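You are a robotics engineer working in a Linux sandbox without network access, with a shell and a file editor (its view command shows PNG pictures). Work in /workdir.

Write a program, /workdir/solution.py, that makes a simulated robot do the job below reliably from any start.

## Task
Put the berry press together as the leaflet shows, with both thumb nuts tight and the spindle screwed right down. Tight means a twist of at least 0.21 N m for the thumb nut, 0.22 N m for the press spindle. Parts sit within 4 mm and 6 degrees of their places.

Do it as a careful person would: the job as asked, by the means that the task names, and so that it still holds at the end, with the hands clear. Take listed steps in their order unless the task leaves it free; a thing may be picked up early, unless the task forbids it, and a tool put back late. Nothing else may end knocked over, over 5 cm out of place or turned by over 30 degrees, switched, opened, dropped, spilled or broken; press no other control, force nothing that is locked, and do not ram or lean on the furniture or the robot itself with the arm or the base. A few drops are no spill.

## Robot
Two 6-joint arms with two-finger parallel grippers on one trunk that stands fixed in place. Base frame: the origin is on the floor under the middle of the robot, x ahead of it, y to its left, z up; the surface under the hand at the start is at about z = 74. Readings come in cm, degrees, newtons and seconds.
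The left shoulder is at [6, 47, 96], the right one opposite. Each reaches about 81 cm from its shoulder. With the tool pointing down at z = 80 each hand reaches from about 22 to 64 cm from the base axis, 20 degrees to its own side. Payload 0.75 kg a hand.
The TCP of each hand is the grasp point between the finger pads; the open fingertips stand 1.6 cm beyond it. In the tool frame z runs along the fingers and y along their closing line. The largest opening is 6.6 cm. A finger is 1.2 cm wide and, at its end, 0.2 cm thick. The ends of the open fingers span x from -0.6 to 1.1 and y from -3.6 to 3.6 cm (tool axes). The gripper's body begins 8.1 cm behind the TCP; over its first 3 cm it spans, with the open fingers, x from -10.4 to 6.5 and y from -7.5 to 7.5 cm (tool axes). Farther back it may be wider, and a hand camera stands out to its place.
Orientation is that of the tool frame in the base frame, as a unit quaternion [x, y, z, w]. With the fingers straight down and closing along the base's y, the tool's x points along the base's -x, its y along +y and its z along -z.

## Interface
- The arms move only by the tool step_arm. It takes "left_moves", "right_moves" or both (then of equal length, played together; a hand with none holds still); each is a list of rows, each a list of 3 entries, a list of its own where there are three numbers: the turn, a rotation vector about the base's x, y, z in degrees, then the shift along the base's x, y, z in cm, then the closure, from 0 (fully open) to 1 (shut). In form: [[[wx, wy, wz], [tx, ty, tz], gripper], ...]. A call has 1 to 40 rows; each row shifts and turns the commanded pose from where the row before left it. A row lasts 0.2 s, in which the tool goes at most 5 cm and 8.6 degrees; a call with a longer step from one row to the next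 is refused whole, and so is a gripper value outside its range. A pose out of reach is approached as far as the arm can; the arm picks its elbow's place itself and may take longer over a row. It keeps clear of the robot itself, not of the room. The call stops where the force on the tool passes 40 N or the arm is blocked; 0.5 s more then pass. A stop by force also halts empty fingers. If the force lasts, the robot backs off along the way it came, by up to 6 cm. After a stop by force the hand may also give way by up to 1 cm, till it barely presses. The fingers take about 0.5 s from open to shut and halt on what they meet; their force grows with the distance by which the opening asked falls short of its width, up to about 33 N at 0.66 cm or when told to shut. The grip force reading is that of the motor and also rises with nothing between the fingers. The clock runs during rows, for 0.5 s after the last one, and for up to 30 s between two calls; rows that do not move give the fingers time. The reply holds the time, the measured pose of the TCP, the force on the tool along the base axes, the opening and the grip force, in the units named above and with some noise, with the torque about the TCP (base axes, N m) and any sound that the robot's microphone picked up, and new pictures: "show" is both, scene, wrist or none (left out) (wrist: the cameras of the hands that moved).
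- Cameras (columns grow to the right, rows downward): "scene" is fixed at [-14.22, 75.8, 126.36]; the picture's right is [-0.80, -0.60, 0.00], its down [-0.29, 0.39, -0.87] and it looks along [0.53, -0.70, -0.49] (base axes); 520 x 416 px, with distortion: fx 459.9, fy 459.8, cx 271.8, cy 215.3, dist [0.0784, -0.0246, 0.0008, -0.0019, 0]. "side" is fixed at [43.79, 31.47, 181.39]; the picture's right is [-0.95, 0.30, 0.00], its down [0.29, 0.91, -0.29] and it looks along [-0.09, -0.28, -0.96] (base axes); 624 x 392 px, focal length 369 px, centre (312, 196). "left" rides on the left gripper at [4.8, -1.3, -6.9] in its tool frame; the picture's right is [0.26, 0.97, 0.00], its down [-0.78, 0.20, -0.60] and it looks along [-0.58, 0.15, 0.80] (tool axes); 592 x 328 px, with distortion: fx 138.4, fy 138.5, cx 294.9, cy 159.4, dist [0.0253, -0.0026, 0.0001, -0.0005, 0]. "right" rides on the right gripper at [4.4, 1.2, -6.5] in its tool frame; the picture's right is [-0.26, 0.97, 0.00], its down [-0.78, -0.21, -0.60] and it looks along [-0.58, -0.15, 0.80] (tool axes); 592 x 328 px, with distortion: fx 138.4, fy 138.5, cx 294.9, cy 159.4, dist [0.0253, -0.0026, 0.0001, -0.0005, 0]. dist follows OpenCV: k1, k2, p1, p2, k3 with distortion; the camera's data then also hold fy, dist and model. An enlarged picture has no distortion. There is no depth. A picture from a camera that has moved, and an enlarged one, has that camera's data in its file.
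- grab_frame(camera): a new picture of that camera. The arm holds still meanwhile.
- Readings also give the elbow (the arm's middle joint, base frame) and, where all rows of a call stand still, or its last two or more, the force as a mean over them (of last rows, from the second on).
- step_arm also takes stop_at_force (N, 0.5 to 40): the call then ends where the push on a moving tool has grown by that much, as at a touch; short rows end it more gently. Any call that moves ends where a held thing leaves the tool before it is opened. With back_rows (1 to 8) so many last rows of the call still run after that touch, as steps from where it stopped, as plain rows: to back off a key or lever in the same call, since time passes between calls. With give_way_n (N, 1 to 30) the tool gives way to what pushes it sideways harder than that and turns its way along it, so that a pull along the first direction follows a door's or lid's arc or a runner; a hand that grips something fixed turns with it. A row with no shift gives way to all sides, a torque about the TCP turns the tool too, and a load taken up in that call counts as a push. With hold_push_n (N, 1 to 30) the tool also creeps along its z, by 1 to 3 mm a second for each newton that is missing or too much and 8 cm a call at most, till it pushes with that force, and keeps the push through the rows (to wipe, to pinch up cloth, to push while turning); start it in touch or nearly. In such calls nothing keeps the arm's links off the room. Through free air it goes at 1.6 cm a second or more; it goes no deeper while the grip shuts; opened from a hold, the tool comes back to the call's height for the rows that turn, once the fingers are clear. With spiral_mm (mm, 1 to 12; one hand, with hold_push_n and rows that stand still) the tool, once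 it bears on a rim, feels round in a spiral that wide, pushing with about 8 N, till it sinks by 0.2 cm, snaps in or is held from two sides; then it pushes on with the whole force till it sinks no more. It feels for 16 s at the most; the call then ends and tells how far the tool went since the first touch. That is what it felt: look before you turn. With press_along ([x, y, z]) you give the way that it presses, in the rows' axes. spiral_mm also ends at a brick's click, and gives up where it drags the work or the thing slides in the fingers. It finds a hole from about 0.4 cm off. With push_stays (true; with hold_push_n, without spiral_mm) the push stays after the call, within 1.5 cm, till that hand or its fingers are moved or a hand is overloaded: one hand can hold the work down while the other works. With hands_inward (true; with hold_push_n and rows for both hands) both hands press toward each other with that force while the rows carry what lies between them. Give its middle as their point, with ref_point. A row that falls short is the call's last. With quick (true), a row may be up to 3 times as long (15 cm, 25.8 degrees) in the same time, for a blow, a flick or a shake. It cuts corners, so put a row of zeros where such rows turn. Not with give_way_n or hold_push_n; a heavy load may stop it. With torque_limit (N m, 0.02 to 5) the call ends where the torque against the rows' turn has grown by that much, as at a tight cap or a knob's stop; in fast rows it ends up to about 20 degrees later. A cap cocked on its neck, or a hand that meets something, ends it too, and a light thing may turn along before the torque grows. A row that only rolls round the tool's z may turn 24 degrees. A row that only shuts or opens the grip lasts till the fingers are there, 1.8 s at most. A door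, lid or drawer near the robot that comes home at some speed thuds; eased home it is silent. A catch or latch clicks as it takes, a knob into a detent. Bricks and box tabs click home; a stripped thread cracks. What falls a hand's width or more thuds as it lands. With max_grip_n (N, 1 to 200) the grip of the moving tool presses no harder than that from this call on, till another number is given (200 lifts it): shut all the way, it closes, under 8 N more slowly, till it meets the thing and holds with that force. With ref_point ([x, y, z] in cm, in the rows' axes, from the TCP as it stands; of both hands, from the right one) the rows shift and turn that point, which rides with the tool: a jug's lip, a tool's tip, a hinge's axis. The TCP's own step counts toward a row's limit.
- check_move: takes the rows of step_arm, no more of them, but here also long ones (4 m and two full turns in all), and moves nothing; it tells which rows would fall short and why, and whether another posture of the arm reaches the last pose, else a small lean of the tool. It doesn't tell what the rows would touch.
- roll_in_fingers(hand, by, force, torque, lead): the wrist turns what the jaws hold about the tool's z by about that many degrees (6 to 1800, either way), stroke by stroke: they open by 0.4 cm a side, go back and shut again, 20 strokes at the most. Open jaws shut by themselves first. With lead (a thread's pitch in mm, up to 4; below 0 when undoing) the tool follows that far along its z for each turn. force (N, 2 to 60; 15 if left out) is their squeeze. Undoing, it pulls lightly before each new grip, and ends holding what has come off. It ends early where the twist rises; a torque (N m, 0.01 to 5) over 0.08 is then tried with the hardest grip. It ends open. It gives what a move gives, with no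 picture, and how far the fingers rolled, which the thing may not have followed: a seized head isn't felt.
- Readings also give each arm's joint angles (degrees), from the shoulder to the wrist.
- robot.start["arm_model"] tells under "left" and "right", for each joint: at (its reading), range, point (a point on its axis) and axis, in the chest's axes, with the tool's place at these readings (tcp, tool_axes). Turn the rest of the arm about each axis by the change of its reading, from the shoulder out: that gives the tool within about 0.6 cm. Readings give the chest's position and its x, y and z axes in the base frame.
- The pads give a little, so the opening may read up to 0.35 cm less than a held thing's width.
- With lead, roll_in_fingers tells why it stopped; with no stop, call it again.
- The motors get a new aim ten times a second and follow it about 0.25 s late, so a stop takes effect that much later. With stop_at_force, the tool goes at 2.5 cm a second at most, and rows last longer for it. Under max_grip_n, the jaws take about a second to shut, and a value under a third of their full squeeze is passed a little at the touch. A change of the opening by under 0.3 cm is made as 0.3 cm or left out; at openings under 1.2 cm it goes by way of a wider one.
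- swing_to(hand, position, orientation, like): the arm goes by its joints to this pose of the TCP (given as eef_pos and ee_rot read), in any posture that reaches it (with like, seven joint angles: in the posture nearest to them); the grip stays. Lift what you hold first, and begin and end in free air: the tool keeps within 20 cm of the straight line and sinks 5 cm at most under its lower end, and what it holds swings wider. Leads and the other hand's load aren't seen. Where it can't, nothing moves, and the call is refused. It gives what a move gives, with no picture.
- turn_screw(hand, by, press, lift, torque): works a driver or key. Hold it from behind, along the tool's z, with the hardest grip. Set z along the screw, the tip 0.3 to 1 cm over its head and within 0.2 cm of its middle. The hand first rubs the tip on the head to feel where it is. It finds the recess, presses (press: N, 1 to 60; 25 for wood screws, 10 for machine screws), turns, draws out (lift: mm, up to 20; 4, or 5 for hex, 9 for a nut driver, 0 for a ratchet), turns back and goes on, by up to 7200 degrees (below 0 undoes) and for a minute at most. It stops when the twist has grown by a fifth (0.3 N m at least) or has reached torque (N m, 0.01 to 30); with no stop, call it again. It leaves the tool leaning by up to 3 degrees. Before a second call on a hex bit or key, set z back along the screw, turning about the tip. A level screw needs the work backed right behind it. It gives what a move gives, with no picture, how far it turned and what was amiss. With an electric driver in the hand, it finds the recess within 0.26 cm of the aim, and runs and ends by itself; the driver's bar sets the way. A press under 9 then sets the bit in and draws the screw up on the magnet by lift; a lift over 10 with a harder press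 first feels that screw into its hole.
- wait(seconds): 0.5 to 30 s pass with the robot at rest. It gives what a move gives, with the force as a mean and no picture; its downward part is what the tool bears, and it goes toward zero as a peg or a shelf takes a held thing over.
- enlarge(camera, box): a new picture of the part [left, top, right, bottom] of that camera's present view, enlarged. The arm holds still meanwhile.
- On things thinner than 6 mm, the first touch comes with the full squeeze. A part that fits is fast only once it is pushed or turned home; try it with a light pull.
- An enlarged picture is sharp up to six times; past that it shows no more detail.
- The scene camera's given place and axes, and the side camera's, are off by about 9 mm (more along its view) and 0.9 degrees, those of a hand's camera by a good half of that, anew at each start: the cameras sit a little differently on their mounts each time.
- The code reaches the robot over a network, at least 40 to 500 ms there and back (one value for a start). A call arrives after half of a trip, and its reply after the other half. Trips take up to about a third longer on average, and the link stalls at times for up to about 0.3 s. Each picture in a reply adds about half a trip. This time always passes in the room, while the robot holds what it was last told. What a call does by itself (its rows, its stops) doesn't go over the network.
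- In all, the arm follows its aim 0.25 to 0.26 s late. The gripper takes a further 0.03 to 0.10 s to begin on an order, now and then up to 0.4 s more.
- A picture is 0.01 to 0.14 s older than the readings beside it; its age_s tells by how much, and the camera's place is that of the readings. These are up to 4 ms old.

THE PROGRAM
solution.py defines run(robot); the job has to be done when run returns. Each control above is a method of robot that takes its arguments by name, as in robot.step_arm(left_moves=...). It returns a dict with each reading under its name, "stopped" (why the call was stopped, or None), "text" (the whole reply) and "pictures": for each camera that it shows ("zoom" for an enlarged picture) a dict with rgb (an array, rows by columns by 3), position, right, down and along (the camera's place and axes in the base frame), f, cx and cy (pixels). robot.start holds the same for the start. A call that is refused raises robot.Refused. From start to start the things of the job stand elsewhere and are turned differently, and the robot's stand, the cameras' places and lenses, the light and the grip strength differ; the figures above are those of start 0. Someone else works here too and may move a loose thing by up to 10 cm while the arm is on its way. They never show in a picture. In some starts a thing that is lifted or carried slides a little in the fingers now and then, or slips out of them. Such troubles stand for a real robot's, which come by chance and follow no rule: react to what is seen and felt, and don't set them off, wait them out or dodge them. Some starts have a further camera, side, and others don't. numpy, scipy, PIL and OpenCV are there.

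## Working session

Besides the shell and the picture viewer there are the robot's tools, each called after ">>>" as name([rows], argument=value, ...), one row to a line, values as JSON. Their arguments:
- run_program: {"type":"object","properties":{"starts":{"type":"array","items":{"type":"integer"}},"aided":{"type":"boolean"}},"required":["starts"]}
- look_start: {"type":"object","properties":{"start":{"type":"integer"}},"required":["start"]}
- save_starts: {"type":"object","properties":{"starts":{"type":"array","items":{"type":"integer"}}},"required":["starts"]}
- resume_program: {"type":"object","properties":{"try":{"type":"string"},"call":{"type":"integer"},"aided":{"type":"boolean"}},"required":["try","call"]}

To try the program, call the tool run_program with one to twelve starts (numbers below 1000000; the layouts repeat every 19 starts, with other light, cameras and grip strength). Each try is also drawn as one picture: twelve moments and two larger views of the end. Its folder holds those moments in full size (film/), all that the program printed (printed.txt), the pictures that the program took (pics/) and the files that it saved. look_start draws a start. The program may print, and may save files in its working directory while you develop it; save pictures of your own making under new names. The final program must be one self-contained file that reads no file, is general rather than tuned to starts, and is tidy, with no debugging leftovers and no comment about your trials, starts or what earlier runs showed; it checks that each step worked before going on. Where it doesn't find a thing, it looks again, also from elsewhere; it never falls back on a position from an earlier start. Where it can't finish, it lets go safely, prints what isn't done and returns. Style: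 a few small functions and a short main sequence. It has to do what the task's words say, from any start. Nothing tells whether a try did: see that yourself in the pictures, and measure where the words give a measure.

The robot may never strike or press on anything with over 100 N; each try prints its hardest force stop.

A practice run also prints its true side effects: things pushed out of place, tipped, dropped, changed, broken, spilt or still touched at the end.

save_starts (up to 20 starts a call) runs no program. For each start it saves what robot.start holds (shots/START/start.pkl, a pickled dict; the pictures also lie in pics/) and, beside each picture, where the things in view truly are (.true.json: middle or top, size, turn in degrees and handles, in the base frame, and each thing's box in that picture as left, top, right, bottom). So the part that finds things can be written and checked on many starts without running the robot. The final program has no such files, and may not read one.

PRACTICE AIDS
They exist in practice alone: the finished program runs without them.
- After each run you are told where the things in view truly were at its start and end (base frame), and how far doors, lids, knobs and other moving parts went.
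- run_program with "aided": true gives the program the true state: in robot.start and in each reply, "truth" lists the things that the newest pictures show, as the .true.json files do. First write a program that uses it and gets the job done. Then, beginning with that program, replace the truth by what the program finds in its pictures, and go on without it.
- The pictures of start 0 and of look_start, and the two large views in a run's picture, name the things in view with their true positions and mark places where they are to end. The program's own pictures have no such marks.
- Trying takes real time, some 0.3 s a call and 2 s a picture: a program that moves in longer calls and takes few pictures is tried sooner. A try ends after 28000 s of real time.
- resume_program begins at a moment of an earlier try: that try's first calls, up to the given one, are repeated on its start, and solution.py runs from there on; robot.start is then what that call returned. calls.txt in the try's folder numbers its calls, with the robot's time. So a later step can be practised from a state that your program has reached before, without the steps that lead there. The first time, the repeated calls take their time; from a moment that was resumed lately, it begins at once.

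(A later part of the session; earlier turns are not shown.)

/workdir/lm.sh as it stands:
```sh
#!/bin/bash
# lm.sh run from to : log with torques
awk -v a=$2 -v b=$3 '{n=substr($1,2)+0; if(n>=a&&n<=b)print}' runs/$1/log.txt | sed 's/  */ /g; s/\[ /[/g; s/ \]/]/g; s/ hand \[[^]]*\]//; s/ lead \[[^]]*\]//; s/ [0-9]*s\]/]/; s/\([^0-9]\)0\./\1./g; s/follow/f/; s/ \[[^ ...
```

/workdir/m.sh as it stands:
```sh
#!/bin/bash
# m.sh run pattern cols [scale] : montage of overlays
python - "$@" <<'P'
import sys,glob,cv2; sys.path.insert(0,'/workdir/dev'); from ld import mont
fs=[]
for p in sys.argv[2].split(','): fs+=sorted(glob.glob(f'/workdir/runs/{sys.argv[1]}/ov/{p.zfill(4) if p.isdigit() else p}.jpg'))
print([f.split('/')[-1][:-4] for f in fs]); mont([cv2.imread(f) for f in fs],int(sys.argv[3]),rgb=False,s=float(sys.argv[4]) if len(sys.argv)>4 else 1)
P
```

>>> run_program(starts=[6,14,17,1], aided=true)

```text
start 6: the program ran to its end; ended at 117 s after 68 calls; force stops 0; side effects: none; picture: runs/027_start6/film.png
truly, at the start (base frame, cm): oak stave middle [47.5, 14.0, 79.3], turned -90.0 degrees; oak stave middle [47.5, 19.5, 79.3], turned -90.0 degrees; oak stave middle [47.5, 25.0, 79.3], turned -90.0 degrees; oak stave middle [47.5, 30.5, 79.3], turned -90.0 degrees; oak stave middle [54.5, 14.0, 79.3], turned -90.0 degrees; oak stave middle [54.5, 19.5, 79.3], turned -90.0 degrees; oak stave middle [54.5, 25.0, 79.3], turned -90.0 degrees; oak stave middle [54.5, 30.5, 79.3], turned -90.0 degrees; basket hoop middle [44.6, -44.2, 75.7], turned 82.0 degrees; press ram middle [36.8, -7.1, 79.9], turned 176.0 degrees; press beam middle [37.0, 30.7, 76.2], turned 105.0 degrees; hollow post middle [62.5, 17.0, 80.7], turned -90.0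 degrees; hollow post middle [62.5, 25.0, 80.7], turned -90.0 degrees; thumb nut middle [34.9, -20.5, 75.0], turned 155.0 degrees; thumb nut middle [45.6, -31.9, 76.0], turned -95.0 degrees; press spindle middle [60.0, -36.0, 78.9], turned -90.0 degrees
truly, at the end (base frame, cm): oak stave middle [47.5, 14.0, 79.3], turned -90.0 degrees; oak stave middle [47.5, 19.5, 79.3], turned -90.0 degrees; oak stave middle [47.5, 25.0, 79.3], turned -90.0 degrees; oak stave middle [47.5, 30.5, 79.3], turned -90.0 degrees; oak stave middle [54.5, 14.0, 79.3], turned -90.0 degrees; oak stave middle [54.5, 19.5, 79.3], turned -90.0 degrees; oak stave middle [54.5, 25.0, 79.3], turned -90.0 degrees; oak stave middle [54.5, 30.5, 79.3], turned -90.0 degrees; basket hoop middle [44.6, -44.2, 75.7], turned 82.0 degrees; press ram middle [34.1, -7.0, 79.6], turned 179.0 degrees; press beam middle [37.0, 30.7, 76.2], turned 105.0 degrees; hollow post middle [62.5, 17.0, 80.7], turned -90.0 degrees; hollow post middle [62.5, 25.0, 80.7], turned -90.0 degrees; thumb nut middle [34.9, -20.5, 75.0], turned 155.0 degrees; thumb nut middle [45.6, -31.9, 76.0], turned -95.0 degrees; press spindle middle [60.0, -36.0, 78.9], turned -90.0 degrees
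Trying again: no grasp is found for the base
Trying again: no grasp is found for the base
Trying again: no grasp is found for the base
[-2.48 -2.78  0.04 -0.05 -0.11 15.62]

start 14: the program ran to its end; ended at 230 s after 138 calls; force stops 0; side effects: none; picture: runs/027_start14/film.png
truly, at the start (base frame, cm): oak stave middle [47.5, 19.0, 79.3], turned -90.0 degrees; oak stave middle [47.5, 24.5, 79.3], turned -90.0 degrees; oak stave middle [47.5, 30.0, 79.3], turned -90.0 degrees; oak stave middle [47.5, 35.5, 79.3], turned -90.0 degrees; oak stave middle [54.5, 19.0, 79.3], turned -90.0 degrees; oak stave middle [54.5, 24.5, 79.3], turned -90.0 degrees; oak stave middle [54.5, 30.0, 79.3], turned -90.0 degrees; oak stave middle [54.5, 35.5, 79.3], turned -90.0 degrees; basket hoop middle [50.5, -18.5, 76.0], turned -90.0 degrees; press ram middle [48.1, -33.8, 79.9], turned 150.0 degrees; press beam middle [36.7, 15.2, 76.2], turned -84.0 degrees; hollow post middle [62.5, 22.0, 80.7], turned -90.0 degrees; hollow post middle [62.5, 30.0, 80.7], turned -90.0 degrees; thumb nut middle [34.7, -19.8, 75.0], turned -93.0 degrees; thumb nut middle [36.6, -30.5, 76.0], turned -132.0 degrees; press spindle middle [65.7, -27.4, 76.6], turned 122.0 degrees
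truly, at the end (base frame, cm): oak stave middle [47.5, 19.0, 79.3], turned -90.0 degrees; oak stave middle [47.5, 24.5, 79.3], turned -90.0 degrees; oak stave middle [47.5, 30.0, 79.3], turned -90.0 degrees; oak stave middle [47.5, 35.5, 79.3], turned -90.0 degrees; oak stave middle [54.5, 19.0, 79.3], turned -90.0 degrees; oak stave middle [54.5, 24.5, 79.3], turned -90.0 degrees; oak stave middle [54.5, 30.0, 79.3], turned -90.0 degrees; oak stave middle [54.5, 35.5, 79.3], turned -90.0 degrees; basket hoop middle [50.5, -18.5, 76.0], turned -90.0 degrees; press ram middle [48.1, -33.8, 79.9], turned 150.0 degrees; press beam middle [49.1, 50.3, 75.0], turned 29.0 degrees; hollow post middle [62.5, 22.0, 80.7], turned -90.0 degrees; hollow post middle [62.5, 30.0, 80.7], turned -90.0 degrees; thumb nut middle [34.6, -19.8, 75.0], turned -93.0 degrees; thumb nut middle [36.6, -30.5, 76.0], turned -132.0 degrees; press spindle middle [65.7, -27.4, 76.6], turned 122.0 degrees
[ -8.28   4.41   0.02   0.11  -0.11 -10.59]

start 17: the program ran to its end; ended at 230 s after 149 calls; force stops 0; side effects: none; picture: runs/027_start17/film.png
truly, at the start (base frame, cm): oak stave middle [47.5, 19.0, 79.3], turned -90.0 degrees; oak stave middle [47.5, 24.5, 79.3], turned -90.0 degrees; oak stave middle [47.5, 30.0, 79.3], turned -90.0 degrees; oak stave middle [47.5, 35.5, 79.3], turned -90.0 degrees; oak stave middle [54.5, 19.0, 79.3], turned -90.0 degrees; oak stave middle [54.5, 24.5, 79.3], turned -90.0 degrees; oak stave middle [54.5, 30.0, 79.3], turned -90.0 degrees; oak stave middle [54.5, 35.5, 79.3], turned -90.0 degrees; basket hoop middle [50.5, -18.5, 76.0], turned -90.0 degrees; press ram middle [41.9, -39.1, 79.5], turned -27.0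 degrees; press beam middle [33.6, 17.6, 75.6], turned 92.0 degrees; hollow post middle [62.5, 22.0, 80.7], turned -90.0 degrees; hollow post middle [62.5, 30.0, 80.7], turned -90.0 degrees; thumb nut middle [34.9, -18.5, 75.2], turned -136.0 degrees; thumb nut middle [38.9, -28.7, 76.0], turned -99.0 degrees; press spindle middle [60.0, -31.0, 78.9], turned -90.0 degrees
truly, at the end (base frame, cm): oak stave middle [47.5, 19.0, 79.3], turned -90.0 degrees; oak stave middle [47.5, 24.5, 79.3], turned -90.0 degrees; oak stave middle [47.5, 30.0, 79.3], turned -90.0 degrees; oak stave middle [47.5, 35.5, 79.3], turned -90.0 degrees; oak stave middle [54.5, 19.0, 79.3], turned -90.0 degrees; oak stave middle [54.5, 24.5, 79.3], turned -90.0 degrees; oak stave middle [54.5, 30.0, 79.3], turned -90.0 degrees; oak stave middle [54.5, 35.5, 79.3], turned -90.0 degrees; basket hoop middle [50.5, -18.5, 76.0], turned -90.0 degrees; press ram middle [41.8, -39.1, 79.5], turned -27.0 degrees; press beam middle [50.4, 49.7, 75.0], turned -147.0 degrees; hollow post middle [62.5, 22.0, 80.7], turned -90.0 degrees; hollow post middle [62.5, 30.0, 80.7], turned -90.0 degrees; thumb nut middle [34.9, -18.5, 75.2], turned -136.0 degrees; thumb nut middle [38.9, -28.7, 76.0], turned -99.0 degrees; press spindle middle [60.0, -31.0, 78.9], turned -90.0 degrees
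[-9.5   4.79  0.03  0.01 -0.15 -7.63]

start 1: the program ran to its end; ended at 241 s after 156 calls; force stops 0; side effects: none; picture: runs/027_start1/film.png
truly, at the start (base frame, cm): oak stave middle [37.5, 19.0, 79.3], turned -90.0 degrees; oak stave middle [37.5, 24.5, 79.3], turned -90.0 degrees; oak stave middle [37.5, 30.0, 79.3], turned -90.0 degrees; oak stave middle [37.5, 35.5, 79.3], turned -90.0 degrees; oak stave middle [44.5, 19.0, 79.3], turned -90.0 degrees; oak stave middle [44.5, 24.5, 79.3], turned -90.0 degrees; oak stave middle [44.5, 30.0, 79.3], turned -90.0 degrees; oak stave middle [44.5, 35.5, 79.3], turned -90.0 degrees; basket hoop middle [40.5, -18.5, 76.0], turned -90.0 degrees; press ram middle [37.2, -30.8, 79.9], turned 46.0 degrees; press beam middle [30.2, 4.3, 76.2], turned -93.0 degrees; hollow post middle [52.5, 22.0, 80.7], turned -90.0 degrees; hollow post middle [52.5, 30.0, 80.7], turned -90.0 degrees; thumb nut middle [25.0, -12.4, 75.3], turned 88.0 degrees; thumb nut middle [24.6, -30.8, 75.0], turned -88.0 degrees; press spindle middle [46.2, -29.6, 76.3], turned 161.0 degrees
truly, at the end (base frame, cm): oak stave middle [37.5, 19.0, 79.3], turned -90.0 degrees; oak stave middle [37.5, 24.5, 79.3], turned -90.0 degrees; oak stave middle [37.5, 30.0, 79.3], turned -90.0 degrees; oak stave middle [37.5, 35.5, 79.3], turned -90.0 degrees; oak stave middle [44.5, 19.0, 79.3], turned -90.0 degrees; oak stave middle [44.5, 24.5, 79.3], turned -90.0 degrees; oak stave middle [44.5, 30.0, 79.3], turned -90.0 degrees; oak stave middle [44.5, 35.5, 79.3], turned -90.0 degrees; basket hoop middle [40.5, -18.5, 76.0], turned -90.0 degrees; press ram middle [37.2, -30.8, 79.9], turned 46.0 degrees; press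 beam middle [29.2, 22.0, 76.2], turned -90.0 degrees; hollow post middle [52.5, 22.0, 80.7], turned -90.0 degrees; hollow post middle [52.5, 30.0, 80.7], turned -90.0 degrees; thumb nut middle [24.9, -12.4, 75.3], turned 88.0 degrees; thumb nut middle [24.6, -30.8, 75.0], turned -88.0 degrees; press spindle middle [46.1, -29.5, 76.3], turned 161.0 degrees
[-4.3   3.12 -0.02  0.05 -0.15 -9.83]
```

```bash
cd /workdir; grep -n -E 'WORK|PLAN|MISHAP|DONE|FAILED|STOPPED|SOUND|identify|FORGET' runs/027_start6/log.txt | cut -c1-170; ./lm.sh 027_start6 54 70; echo; grep -E 'WORK|PLAN|MISHAP|DONE|FAILED|STOPPED|SOUND|identify|FORGET' runs/027_start14/log.txt | cut -c1-170;  ./lm.sh 027_start14 76 140 | grep -E 'look|open|f [1-9][0-9]'
```

```text
15:[23 25s] identify beam q0.60 [-17.48  33.85   0.43] lean 88 true-est [-0.52 -0.15  0.57] tilt 0 yaw 105.0
16:[25 25s] identify ram q0.75 [-18.22  -3.92   4.81] lean 0 true-est [ 0.02 -0.18 -0.11] tilt 0 yaw 176.0
17:[27 25s] identify nut q0.66 [ -9.51 -27.88   1.21] lean 1 true-est [ 0.11 -1.02 -0.41] tilt 0 yaw -95.0
18:[29 25s] identify nut q0.41 [-20.12 -17.62  -0.4 ] lean 69 true-est [0.02 0.12 0.2 ] tilt 25 yaw 155.0
22:[34 43s] identify spindle q0.12 [ 11.29 -37.21   1.3 ] lean 92 true-est [-6.29  4.21  2.4 ] tilt 0 yaw -90.0
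25:[38 49s] identify hoop q0.43 [-10.41 -41.28   0.5 ] lean 9 true-est [0.01 0.08 0.  ] tilt 9 yaw 82.0
43:[52 84s] WORK [ -7.5 -13.5] []
44:[52 84s] DONE make_room  mishaps 0 cpu 27
46:[52 84s] PLAN base [-1.35 -0.05  8.2 ] right 2.22 tilt 8>8 to [ -7.5 -13.5   0. ] [46. 44. 91. -9. 39. 49.]
53:[61 103s] STOPPED stopped in row 17 (right hand): the held thing left the tool; the commanded pose is now the measured one
61:[67 108s] PLAN base NONE
62:[67 108s] MISHAP no grasp is found for the base
63:[67 108s] PLAN base NONE
64:[67 108s] MISHAP no grasp is found for the base
65:[67 108s] PLAN base NONE
66:[67 108s] MISHAP no grasp is found for the base
67:[67 108s] FAILED slide_base  mishaps 3 cpu 32
[56] look r b.48 q.69 base at [-1.35 -.03 8.22] lean .1 base [.06 -.03 .02]
[57] f 2 miss [.01 .11 .09 .28 -.01 .64] F [-.8 -1.6 2.6] M [.2 -.07 .04]
[58] open 3.02 -> 2.99 F.0 [.04 .06 .07 .23 -.22 .01]
[59] f 11 miss [-.07 -.14 .24 -.09 -.32 -.27] F [1.5 1.6 3.] M [-.17 .18 -.05]
[60] open .00 -> 2.18 F33.1 [-.04 .05 -.01 .21 .24 .37]
[61] STOPPED stopped in row 17 (right hand): the held thing left the tool; the commanded pose is now the measured one
[61] f 31 miss [3.4 5.68 .42 .13 -.27 -.26] F [-4. -5. -.2] M [.25 -.07 .02]
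[62] open 3.02 -> 3.0 F.1 [-.04 .03 . .01 .12 -.11]
[63] f 11 miss [-.1 .1 -.14 -.02 .23 .28] F [.8 1.6 -5.5] M [.2 -.19 .05]
[64] open 6.60 -> 6.6 F.0 [-.03 -.07 . .02 .11 -.34]
[65] pin right q.29 [.07 .17 -.07 .03 . .01]
[67] pin base q.66 [1.6 5.13 .04 -.07 .04 15.92]
[67] look r b.29 q.69 base at [-3.83 -3.15 8.23] lean .1 base [-2.48 -2.78 15.62]
[67] PLAN base NONE
[67] MISHAP no grasp is found for the base
[67] PLAN base NONE
[67] MISHAP no grasp is found for the base
[67] PLAN base NONE
[67] MISHAP no grasp is found for the base
[67] FAILED slide_base mishaps 3 cpu 32
[67] CHECKPOINT
[68] f 18 miss [.17 .04 .32 .48 .41 -.15] F [8.4 .4 3.9] M [-.02 -.09 -.02]

[25 28s] identify beam q0.71 [-18.31  13.1    0.92] lean 0 true-est [0.01 0.1  0.08] tilt 0 yaw -84.0
[27 28s] identify ram q0.70 [ -6.9  -35.62   4.81] lean 0 true-est [-0.   -0.18 -0.11] tilt 0 yaw 150.0
[29 28s] identify nut q0.68 [-20.33 -21.84  -0.16] lean 23 true-est [ 0.03  0.04 -0.04] tilt 23 yaw -93.0
[31 28s] identify nut q0.41 [-18.42 -32.16   0.78] lean 11 true-est [ 0.02 -0.34  0.02] tilt 0 yaw -132.0
[36 50s] identify hoop q0.74 [ -4.5  -20.53   0.8 ] lean 0 true-est [ 0.    0.03 -0.  ] tilt 0 yaw -90.0
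[38 50s] identify spindle q0.42 [ 10.85 -29.47   1.25] lean 113 true-est [-0.15  0.07  0.15] tilt 112 yaw 122.0
[38 50s] WORK [-13.5   4.5] ['beam']
[38 50s] PLAN beam [-18.31  13.1    0.92] left 3.2 tilt 0>0 to [-6.  48.  -1.2] [  3.  47.  87.   2.  47. -24.]
[69 104s] WORK [-13.5   4.5] []
[69 104s] DONE make_room  mishaps 0 cpu 24
[69 104s] PLAN base [-1.34 -0.04  8.2 ] left 2.22 tilt 22>22 to [-13.5   4.5  -0. ] [-65.  48.  84.  33.  44. -84.]
[83 133s] STOPPED stopped in row 16 (left hand): the held thing left the tool; the commanded pose is now the measured one
[89 140s] PLAN base [-3.54  1.65  8.21] left 2.22 tilt 8>8 to [-13.5   4.5   0. ] [-60.  51.  76.  11.  50. -62.]
[99 160s] STOPPED stopped in row 14 (left hand): the held thing left the tool; the commanded pose is now the measured one
[105 166s] PLAN base [-5.33  2.94  8.23] left 2.22 tilt 0>0 to [-13.5   4.5   0. ] [-57.  53.  72.   2.  56. -54.]
[115 187s] STOPPED stopped in row 15 (left hand): the held thing left the tool; the commanded pose is now the measured one
[121 194s] PLAN base [-7.39  3.96  8.22] left 2.22 tilt 0>0 to [-13.5   4.5   0. ] [-57.  53.  72.   2.  56. -54.]
[131 215s] STOPPED stopped in row 17 (left hand): the held thing left the tool; the commanded pose is now the measured one
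[137 221s] FAILED slide_base  mishaps 0 cpu 42
[77] look l b.58 q.71 base at [-1.38 -.02 8.21] lean .1 base [.03 -.01 .09]
[79] open 3.02 -> 3.07 F.0 [.01 -.02 .05 -.11 . -.02]
[80] f 11 miss [-.23 .04 -.04 -.2 -.07 .19] F [1.2 -1.6 3.1] M [.04 .09 .03]
[82] open .00 -> 2.18 F24.8 [.01 .07 -.01 .02 .11 -.11]
[83] f 29 miss [6.52 -2.22 .2 .01 -.28 .27] F [-.2 .3 .8] M [.23 -.06 .06]
[84] open 3.02 -> 3.0 F.0 [-.03 -.02 -.01 -.11 .11 -.02]
[85] f 11 miss [.15 -.24 .29 -.36 -.24 -.19] F [-. .5 -5.8] M [-.14 -.18 -.11]
[86] open 6.60 -> 6.6 F.0 [-.07 -.01 . .02 .11 -.11]
[89] look l b.58 q.70 base at [-3.54 1.65 8.21] lean .1 base [-2.15 1.5 -6.37]
[93] look l b.66 q.72 base at [-3.56 1.66 8.22] lean .1 base [-2.17 1.52 -6.3]
[95] open 3.02 -> 3.0 F.0 [.07 -.06 -.05 -.23 .01 -.01]
[96] f 10 miss [-.35 .34 -.1 .02 .31 .15] F [.2 -.2 2.9] M [.1 .19 .06]
[98] open .00 -> 2.18 F25.0 [. -.02 .01 -. . -.]
[99] f 24 miss [4.51 -.8 .26 -.15 -.02 -2.77] F [-.8 -.2 .8] M [.24 .06 -.02]
[100] open 3.02 -> 3.0 F.2 [.02 .03 .01 -. -. .]
[101] f 11 miss [.15 -.22 .24 -.36 -.31 -.18] F [-. .4 -5.6] M [-.15 -.21 -.03]
[102] open 6.60 -> 6.6 F.1 [-.07 .06 .12 .23 .34 .11]
[105] look l b.64 q.69 base at [-5.33 2.94 8.23] lean .1 base [-3.95 2.68 -11.03]
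[109] look l b.65 q.72 base at [-5.33 2.94 8.22] lean .1 base [-3.95 2.68 -10.96]
[111] open 3.02 -> 3.0 F.0 [-.03 .06 . .02 .22 -.11]
[112] f 11 miss [-.1 .18 .19 -.11 .13 -.08] F [1.9 -2.3 3.3] M [.09 .21 .03]
[114] open .00 -> 2.18 F24.6 [.05 -.09 .08 -.13 -.1 -.]
[115] f 20 miss [1.83 -.45 .35 -.3 -.75 -2.2] F [3.7 -5.6 -.9] M [.24 .04 .01]
[116] open 3.02 -> 3.0 F.0 [.03 .02 .03 -. -.11 .]
[117] f 11 miss [.14 -.13 -.13 -.01 -.08 -.39] F [. -.5 -6.] M [-.11 -.19 -.04]
[118] open 6.60 -> 6.6 F.1 [-. .13 .04 .35 .34 .45]
[121] look l b.65 q.67 base at [-7.39 3.96 8.22] lean .1 base [-6.01 3.67 -12.65]
[125] look l b.57 q.70 base at [-7.4 3.96 8.22] lean .2 base [-6.02 3.68 -12.43]
[127] open 3.02 -> 3.0 F.1 [-.03 .02 .04 .01 .11 -.]
[128] f 10 miss [-.12 .19 .26 -.12 -.17 .19] F [2.2 -2. 3.3] M [.12 .2 .02]
[130] open .00 -> 2.18 F25.1 [.04 .05 -. .11 -.01 .22]
[131] f 16 miss [-.14 -.07 .34 -.01 -.34 -.18] F [-2.2 4.4 .] M [-.11 -.17 -.04]
[132] open 3.02 -> 3.0 F.0 [.01 -.04 -.01 -.11 -. .]
[133] f 11 miss [-.01 .06 -.19 .34 .05 -.27] F [. .2 -6.] M [-.21 -.15 .]
[134] open 6.60 -> 6.6 F.0 [-.05 .05 .03 .12 .23 .23]
[137] look l b.65 q.66 base at [-9.66 4.65 8.22] lean .2 base [-8.28 4.41 -10.59]
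[138] f 20 miss [.14 -.02 .29 -.83 .61 .08] F [7.9 -.2 3.8] M [.03 -.09 -.01]
```

View /workdir/runs/027_start14/film.png

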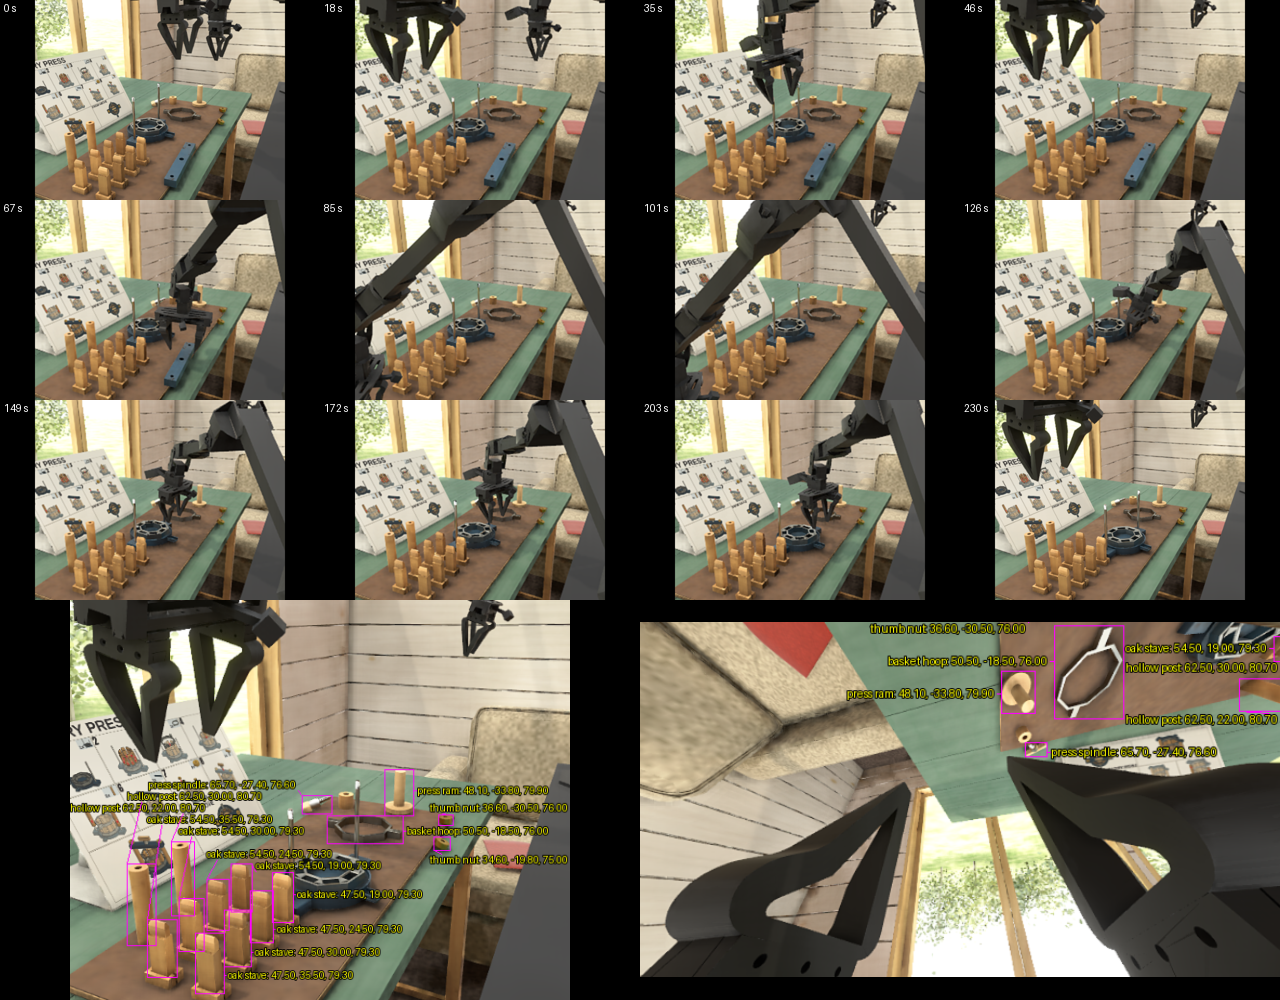

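```bash
cd /workdir; ./lm.sh 027_start1 60 160 | grep -E 'PLAN|STOP|look|open .00|f [1-9][0-9]|MISH' | tail -42; grep -E 'identify|FORGET|MISHAP' runs/027_start17/log.txt runs/027_start1/log.txt | cut -c1-170
```

```text
[60] look l b.65 q.96 beam at [-14.86 2.29 .98] lean .5 true-est [.06 .01 .02] tilt 0 yaw -93.0 base [-.02 -.01 -.02]
[64] open .00 -> 3.16 F33.0 [-.03 .03 .08 .18 .31 -.17]
[69] look l b.52 q.91 beam at [-16.13 20.12 5.76] lean .6 true-est [.03 -.02 .04] tilt 0 yaw -90.0 base [-.02 -. -.04]
[74] look l b.54 q.92 beam at [-15.96 19.88 2.19] lean .4 true-est [.06 .02 .01] tilt 1 yaw -90.0 base [-.02 -. -.06]
[82] look l b.49 q.94 beam at [-15.86 19.97 .97] lean .4 true-est [.06 .03 .03] tilt 0 yaw -90.0 base [-.05 .09 -.9]
[88] look l b.54 q.94 beam at [-15.85 19.98 .97] lean .4 true-est [.05 .02 .03] tilt 0 yaw -90.0 base [-.03 .04 -.8]
[88] PLAN base [-1.42 .06 8.2] left 2.22 tilt 0>0 to [-6. 4. .] [-59. 51. 75. 2. 55. -54.]
[89] f 23 miss [.28 -.12 -.26 1.51 -.01 .29] F [-4.2 6.5 1.9] M [.2 .18 .02]
[92] look l b.64 q.68 base at [-1.41 -.05 8.21] lean .0 base [-.01 -.05 -.11]
[95] f 11 miss [-.26 -.06 . -.3 .05 -.23] F [1.8 -2.4 3.1] M [.27 .11 .01]
[98] open .00 -> 2.18 F33.0 [.01 -.07 . -.23 -.11 -.11]
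[99] f 15 miss [2.11 .58 .38 -.9 -1.5 .48] F [17.7 -16.1 -9.6] M [.37 -.06 -.22]
[101] f 11 miss [.08 -.13 .24 -.47 -.28 -.12] F [.6 -.9 -5.7] M [-.19 -.15 -.02]
[105] look l b.67 q.68 base at [-4.31 2.69 8.21] lean .1 base [-2.95 2.38 -13.16]
[105] PLAN base [-4.31 2.69 8.21] left 2.22 tilt 0>0 to [-6. 4. .] [-59. 51. 75. 2. 55. -54.]
[109] look l b.68 q.69 base at [-4.3 2.72 8.19] lean .1 base [-2.93 2.41 -13.12]
[113] f 10 miss [-.24 .07 .06 -.2 -.18 -.02] F [.6 -1. 3.5] M [.22 .13 -.03]
[115] open .00 -> 2.18 F33.4 [.04 .06 -.05 .02 .11 -.13]
[118] f 11 miss [.06 -.31 .18 -.13 -.29 -.24] F [1.7 -2.2 -5.5] M [-.18 -.04 .01]
[122] look l b.73 q.70 base at [-5.26 3.09 8.19] lean .1 base [-3.88 2.84 -10.82]
[122] PLAN base [-5.26 3.09 8.19] left 2.22 tilt 0>0 to [-6. 4. .] [-59. 51. 75. 2. 55. -54.]
[126] look l b.69 q.69 base at [-5.26 3.12 8.19] lean .2 base [-3.87 2.86 -10.78]
[129] f 10 miss [-.12 .38 .02 .17 .1 -.05] F [.6 -1.2 3.4] M [.2 .2 .06]
[131] open .00 -> 2.18 F33.3 [.02 -.07 . -.23 .02 -.11]
[134] f 11 miss [.01 -.23 .01 -.36 -.4 -.09] F [.7 -1.1 -6.2] M [-.22 -.08 -.03]
[138] look l b.67 q.70 base at [-5.68 3.32 8.19] lean .2 base [-4.29 3.1 -9.75]
[138] PLAN base [-5.68 3.32 8.19] left 2.22 tilt 0>0 to [-6. 4. .] [-59. 51. 75. 2. 55. -54.]
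[142] look l b.68 q.72 base at [-5.68 3.32 8.18] lean .2 base [-4.29 3.09 -9.8]
[146] f 11 miss [-.05 .19 -.17 .07 -.03 .24] F [.9 -2. 3.4] M [.22 .17 .]
[148] open .00 -> 2.18 F32.3 [.02 -.01 .01 .09 -.23 .23]
[151] f 11 miss [.12 -.13 .06 .11 -.2 -.21] F [.2 -.8 -5.9] M [-.16 -.16 -.03]
[155] look l b.71 q.70 base at [-5.69 3.35 8.18] lean .2 base [-4.3 3.12 -9.83]
[156] f 20 miss [.15 -.24 .46 -.88 .39 -.28] F [7.5 -.2 2.9] M [.11 -.25 .03]
runs/027_start17/log.txt:[23 24s] identify beam q0.48 [-21.28  15.68   0.48] lean 87 true-est [-0.12 -0.08 -0.08] tilt 90 yaw 92.0
runs/027_start17/log.txt:[25 24s] identify nut q0.49 [-19.9  -20.62  -0.04] lean 53 true-est [-0.2   0.12  0.04] tilt 52 yaw -136.0
runs/027_start17/log.txt:[30 39s] identify hoop q0.71 [ -4.44 -20.62   0.77] lean 0 true-est [-0.06  0.12  0.03] tilt 0 yaw -90.0
runs/027_start17/log.txt:[32 39s] identify ram q0.47 [-13.15 -41.26   4.24] lean 21 true-est [0.05 0.16 0.06] tilt 21 yaw -27.0
runs/027_start17/log.txt:[34 39s] identify spindle q0.19 [  9.41 -37.02   1.14] lean 74 true-est [-4.41  4.02  2.56] tilt 0 yaw -90.0
runs/027_start1/log.txt:[25 26s] identify beam q0.93 [-14.86   2.3    0.97] lean 1 true-est [0.06 0.   0.03] tilt 0 yaw -93.0
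runs/027_start1/log.txt:[27 26s] identify ram q0.25 [ -7.56 -28.19   4.08] lean 131 true-est [-0.24 -4.61  0.62] tilt 0 yaw 46.0
runs/027_start1/log.txt:[29 26s] identify nut q0.56 [-20.12 -14.31  -0.  ] lean 54 true-est [ 0.12 -0.09  0.1 ] tilt 53 yaw 88.0
runs/027_start1/log.txt:[34 45s] identify hoop q0.65 [ -4.54 -20.56   0.8 ] lean 0 true-est [ 0.04  0.06 -0.  ] tilt 0 yaw -90.0
runs/027_start1/log.txt:[36 45s] identify ram q0.82 [ -7.85 -32.88   4.73] lean 0 true-est [ 0.05  0.08 -0.03] tilt 0 yaw 46.0
runs/027_start1/log.txt:[38 45s] identify spindle q0.60 [  1.21 -31.67   1.09] lean 90 true-est [-0.01  0.07  0.01] tilt 90 yaw 161.0
runs/027_start1/log.txt:[42 56s] identify nut q0.34 [-20.54 -32.66   0.22] lean 117 true-est [ 0.14 -0.14 -0.42] tilt 22 yaw -88.0
```

```bash
cd /workdir; ls runs/027_start14/ov runs/027_start14/*.pkl | tr '\n' ' '; ./m.sh 027_start14 '77,93' 1
```

```text
runs/027_start14/ck137.pkl runs/027_start14/ck69.pkl  runs/027_start14/ov: 0007.jpg 0014.jpg 0019.jpg 0021.jpg 0025i.jpg 0027i.jpg 0029i.jpg 0031i.jpg 0034.jpg 0036i.jpg 0038i.jpg 0043.jpg 0052.jpg 0057.jpg 0063.jpg 0069.jpg 0073.jpg 0077.jpg 0089.jpg 0093.jpg 0105.jpg 0109.jpg 0121.jpg 0125.jpg 0137.jpg ['0077', '0093']
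```

View /tmp/a.png

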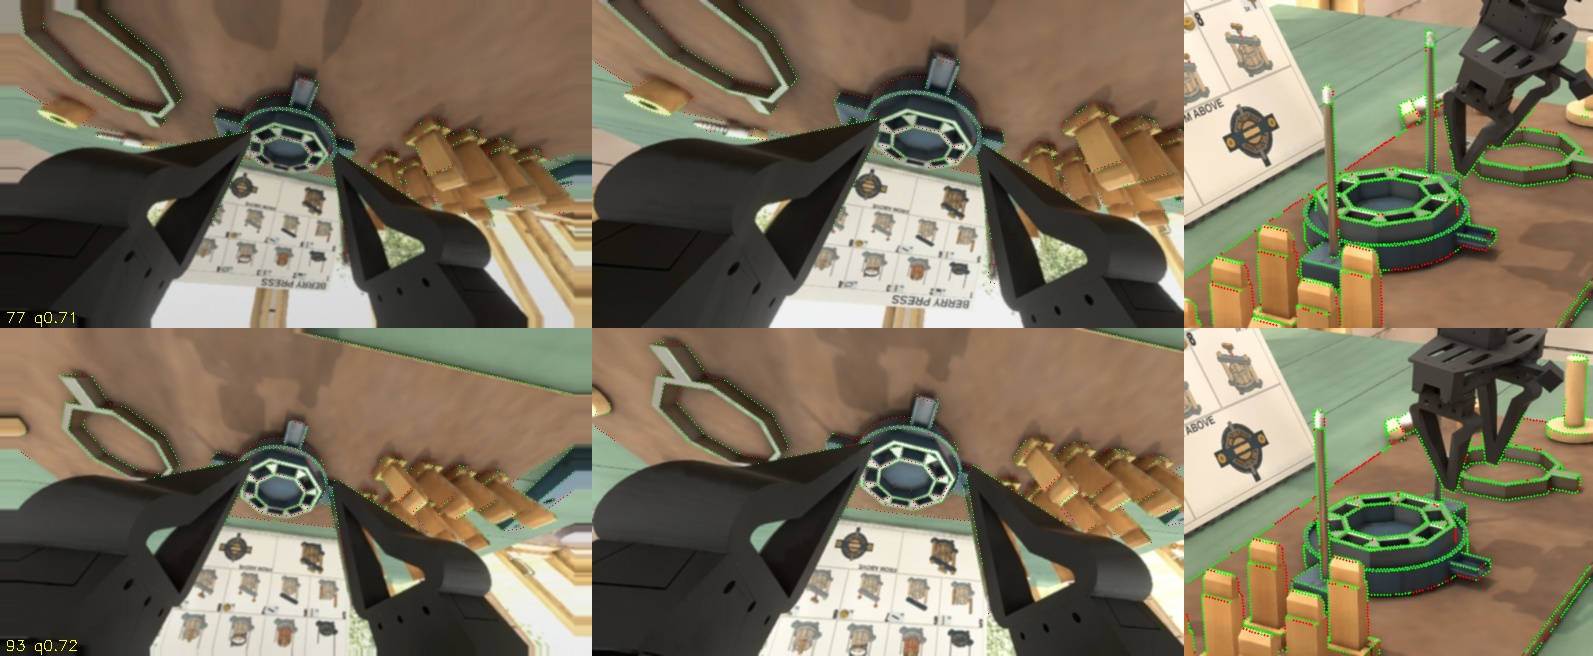

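```bash
cd /workdir; wc -l dev/*.py; cat build.sh
```

```text
   268 dev/act.py
   205 dev/arm.py
    34 dev/base0.py
    44 dev/bundle.py
   316 dev/core.py
    11 dev/dbg.py
    35 dev/e1.py
    21 dev/e2.py
    15 dev/e3.py
    23 dev/e4.py
    14 dev/e5.py
    12 dev/e6.py
    33 dev/geo.py
    22 dev/kin.py
    28 dev/kin2.py
   116 dev/lab.py
     6 dev/lab2.py
    17 dev/ld.py
    12 dev/mock.py
     9 dev/o10.py
    20 dev/o11.py
    12 dev/o12.py
     9 dev/o4.py
    19 dev/o5.py
    12 dev/o6.py
     6 dev/o7.py
    15 dev/o8.py
    28 dev/o9.py
    13 dev/offl.py
    45 dev/offl2.py
    11 dev/offl3.py
    17 dev/offl4.py
    25 dev/offl5.py
     8 dev/offl6.py
   215 dev/plan.py
   350 dev/see.py
     2 dev/sub.py
    22 dev/t1.py
    16 dev/t10.py
    13 dev/t11.py
    20 dev/t12.py
    24 dev/t13.py
    11 dev/t14.py
    39 dev/t2.py
    46 dev/t3.py
    18 dev/t4.py
    36 dev/t5.py
    13 dev/t6.py
    37 dev/t7.py
    13 dev/t8.py
    34 dev/t9.py
    11 dev/t9b.py
   251 dev/vis.py
   216 dev/world.py
  2868 total
#!/bin/bash
# usage: build.sh file1 file2 ... -> solution.py
( echo "import os; os.environ['OMP_NUM_THREADS']=os.environ['OPENBLAS_NUM_THREADS']='1'"; for f in "$@"; do grep -v -E '^from (vis|kin2|geo|base0|core|world|arm|plan|see|act|lab) import' dev/$f; done ) > solution.py
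```

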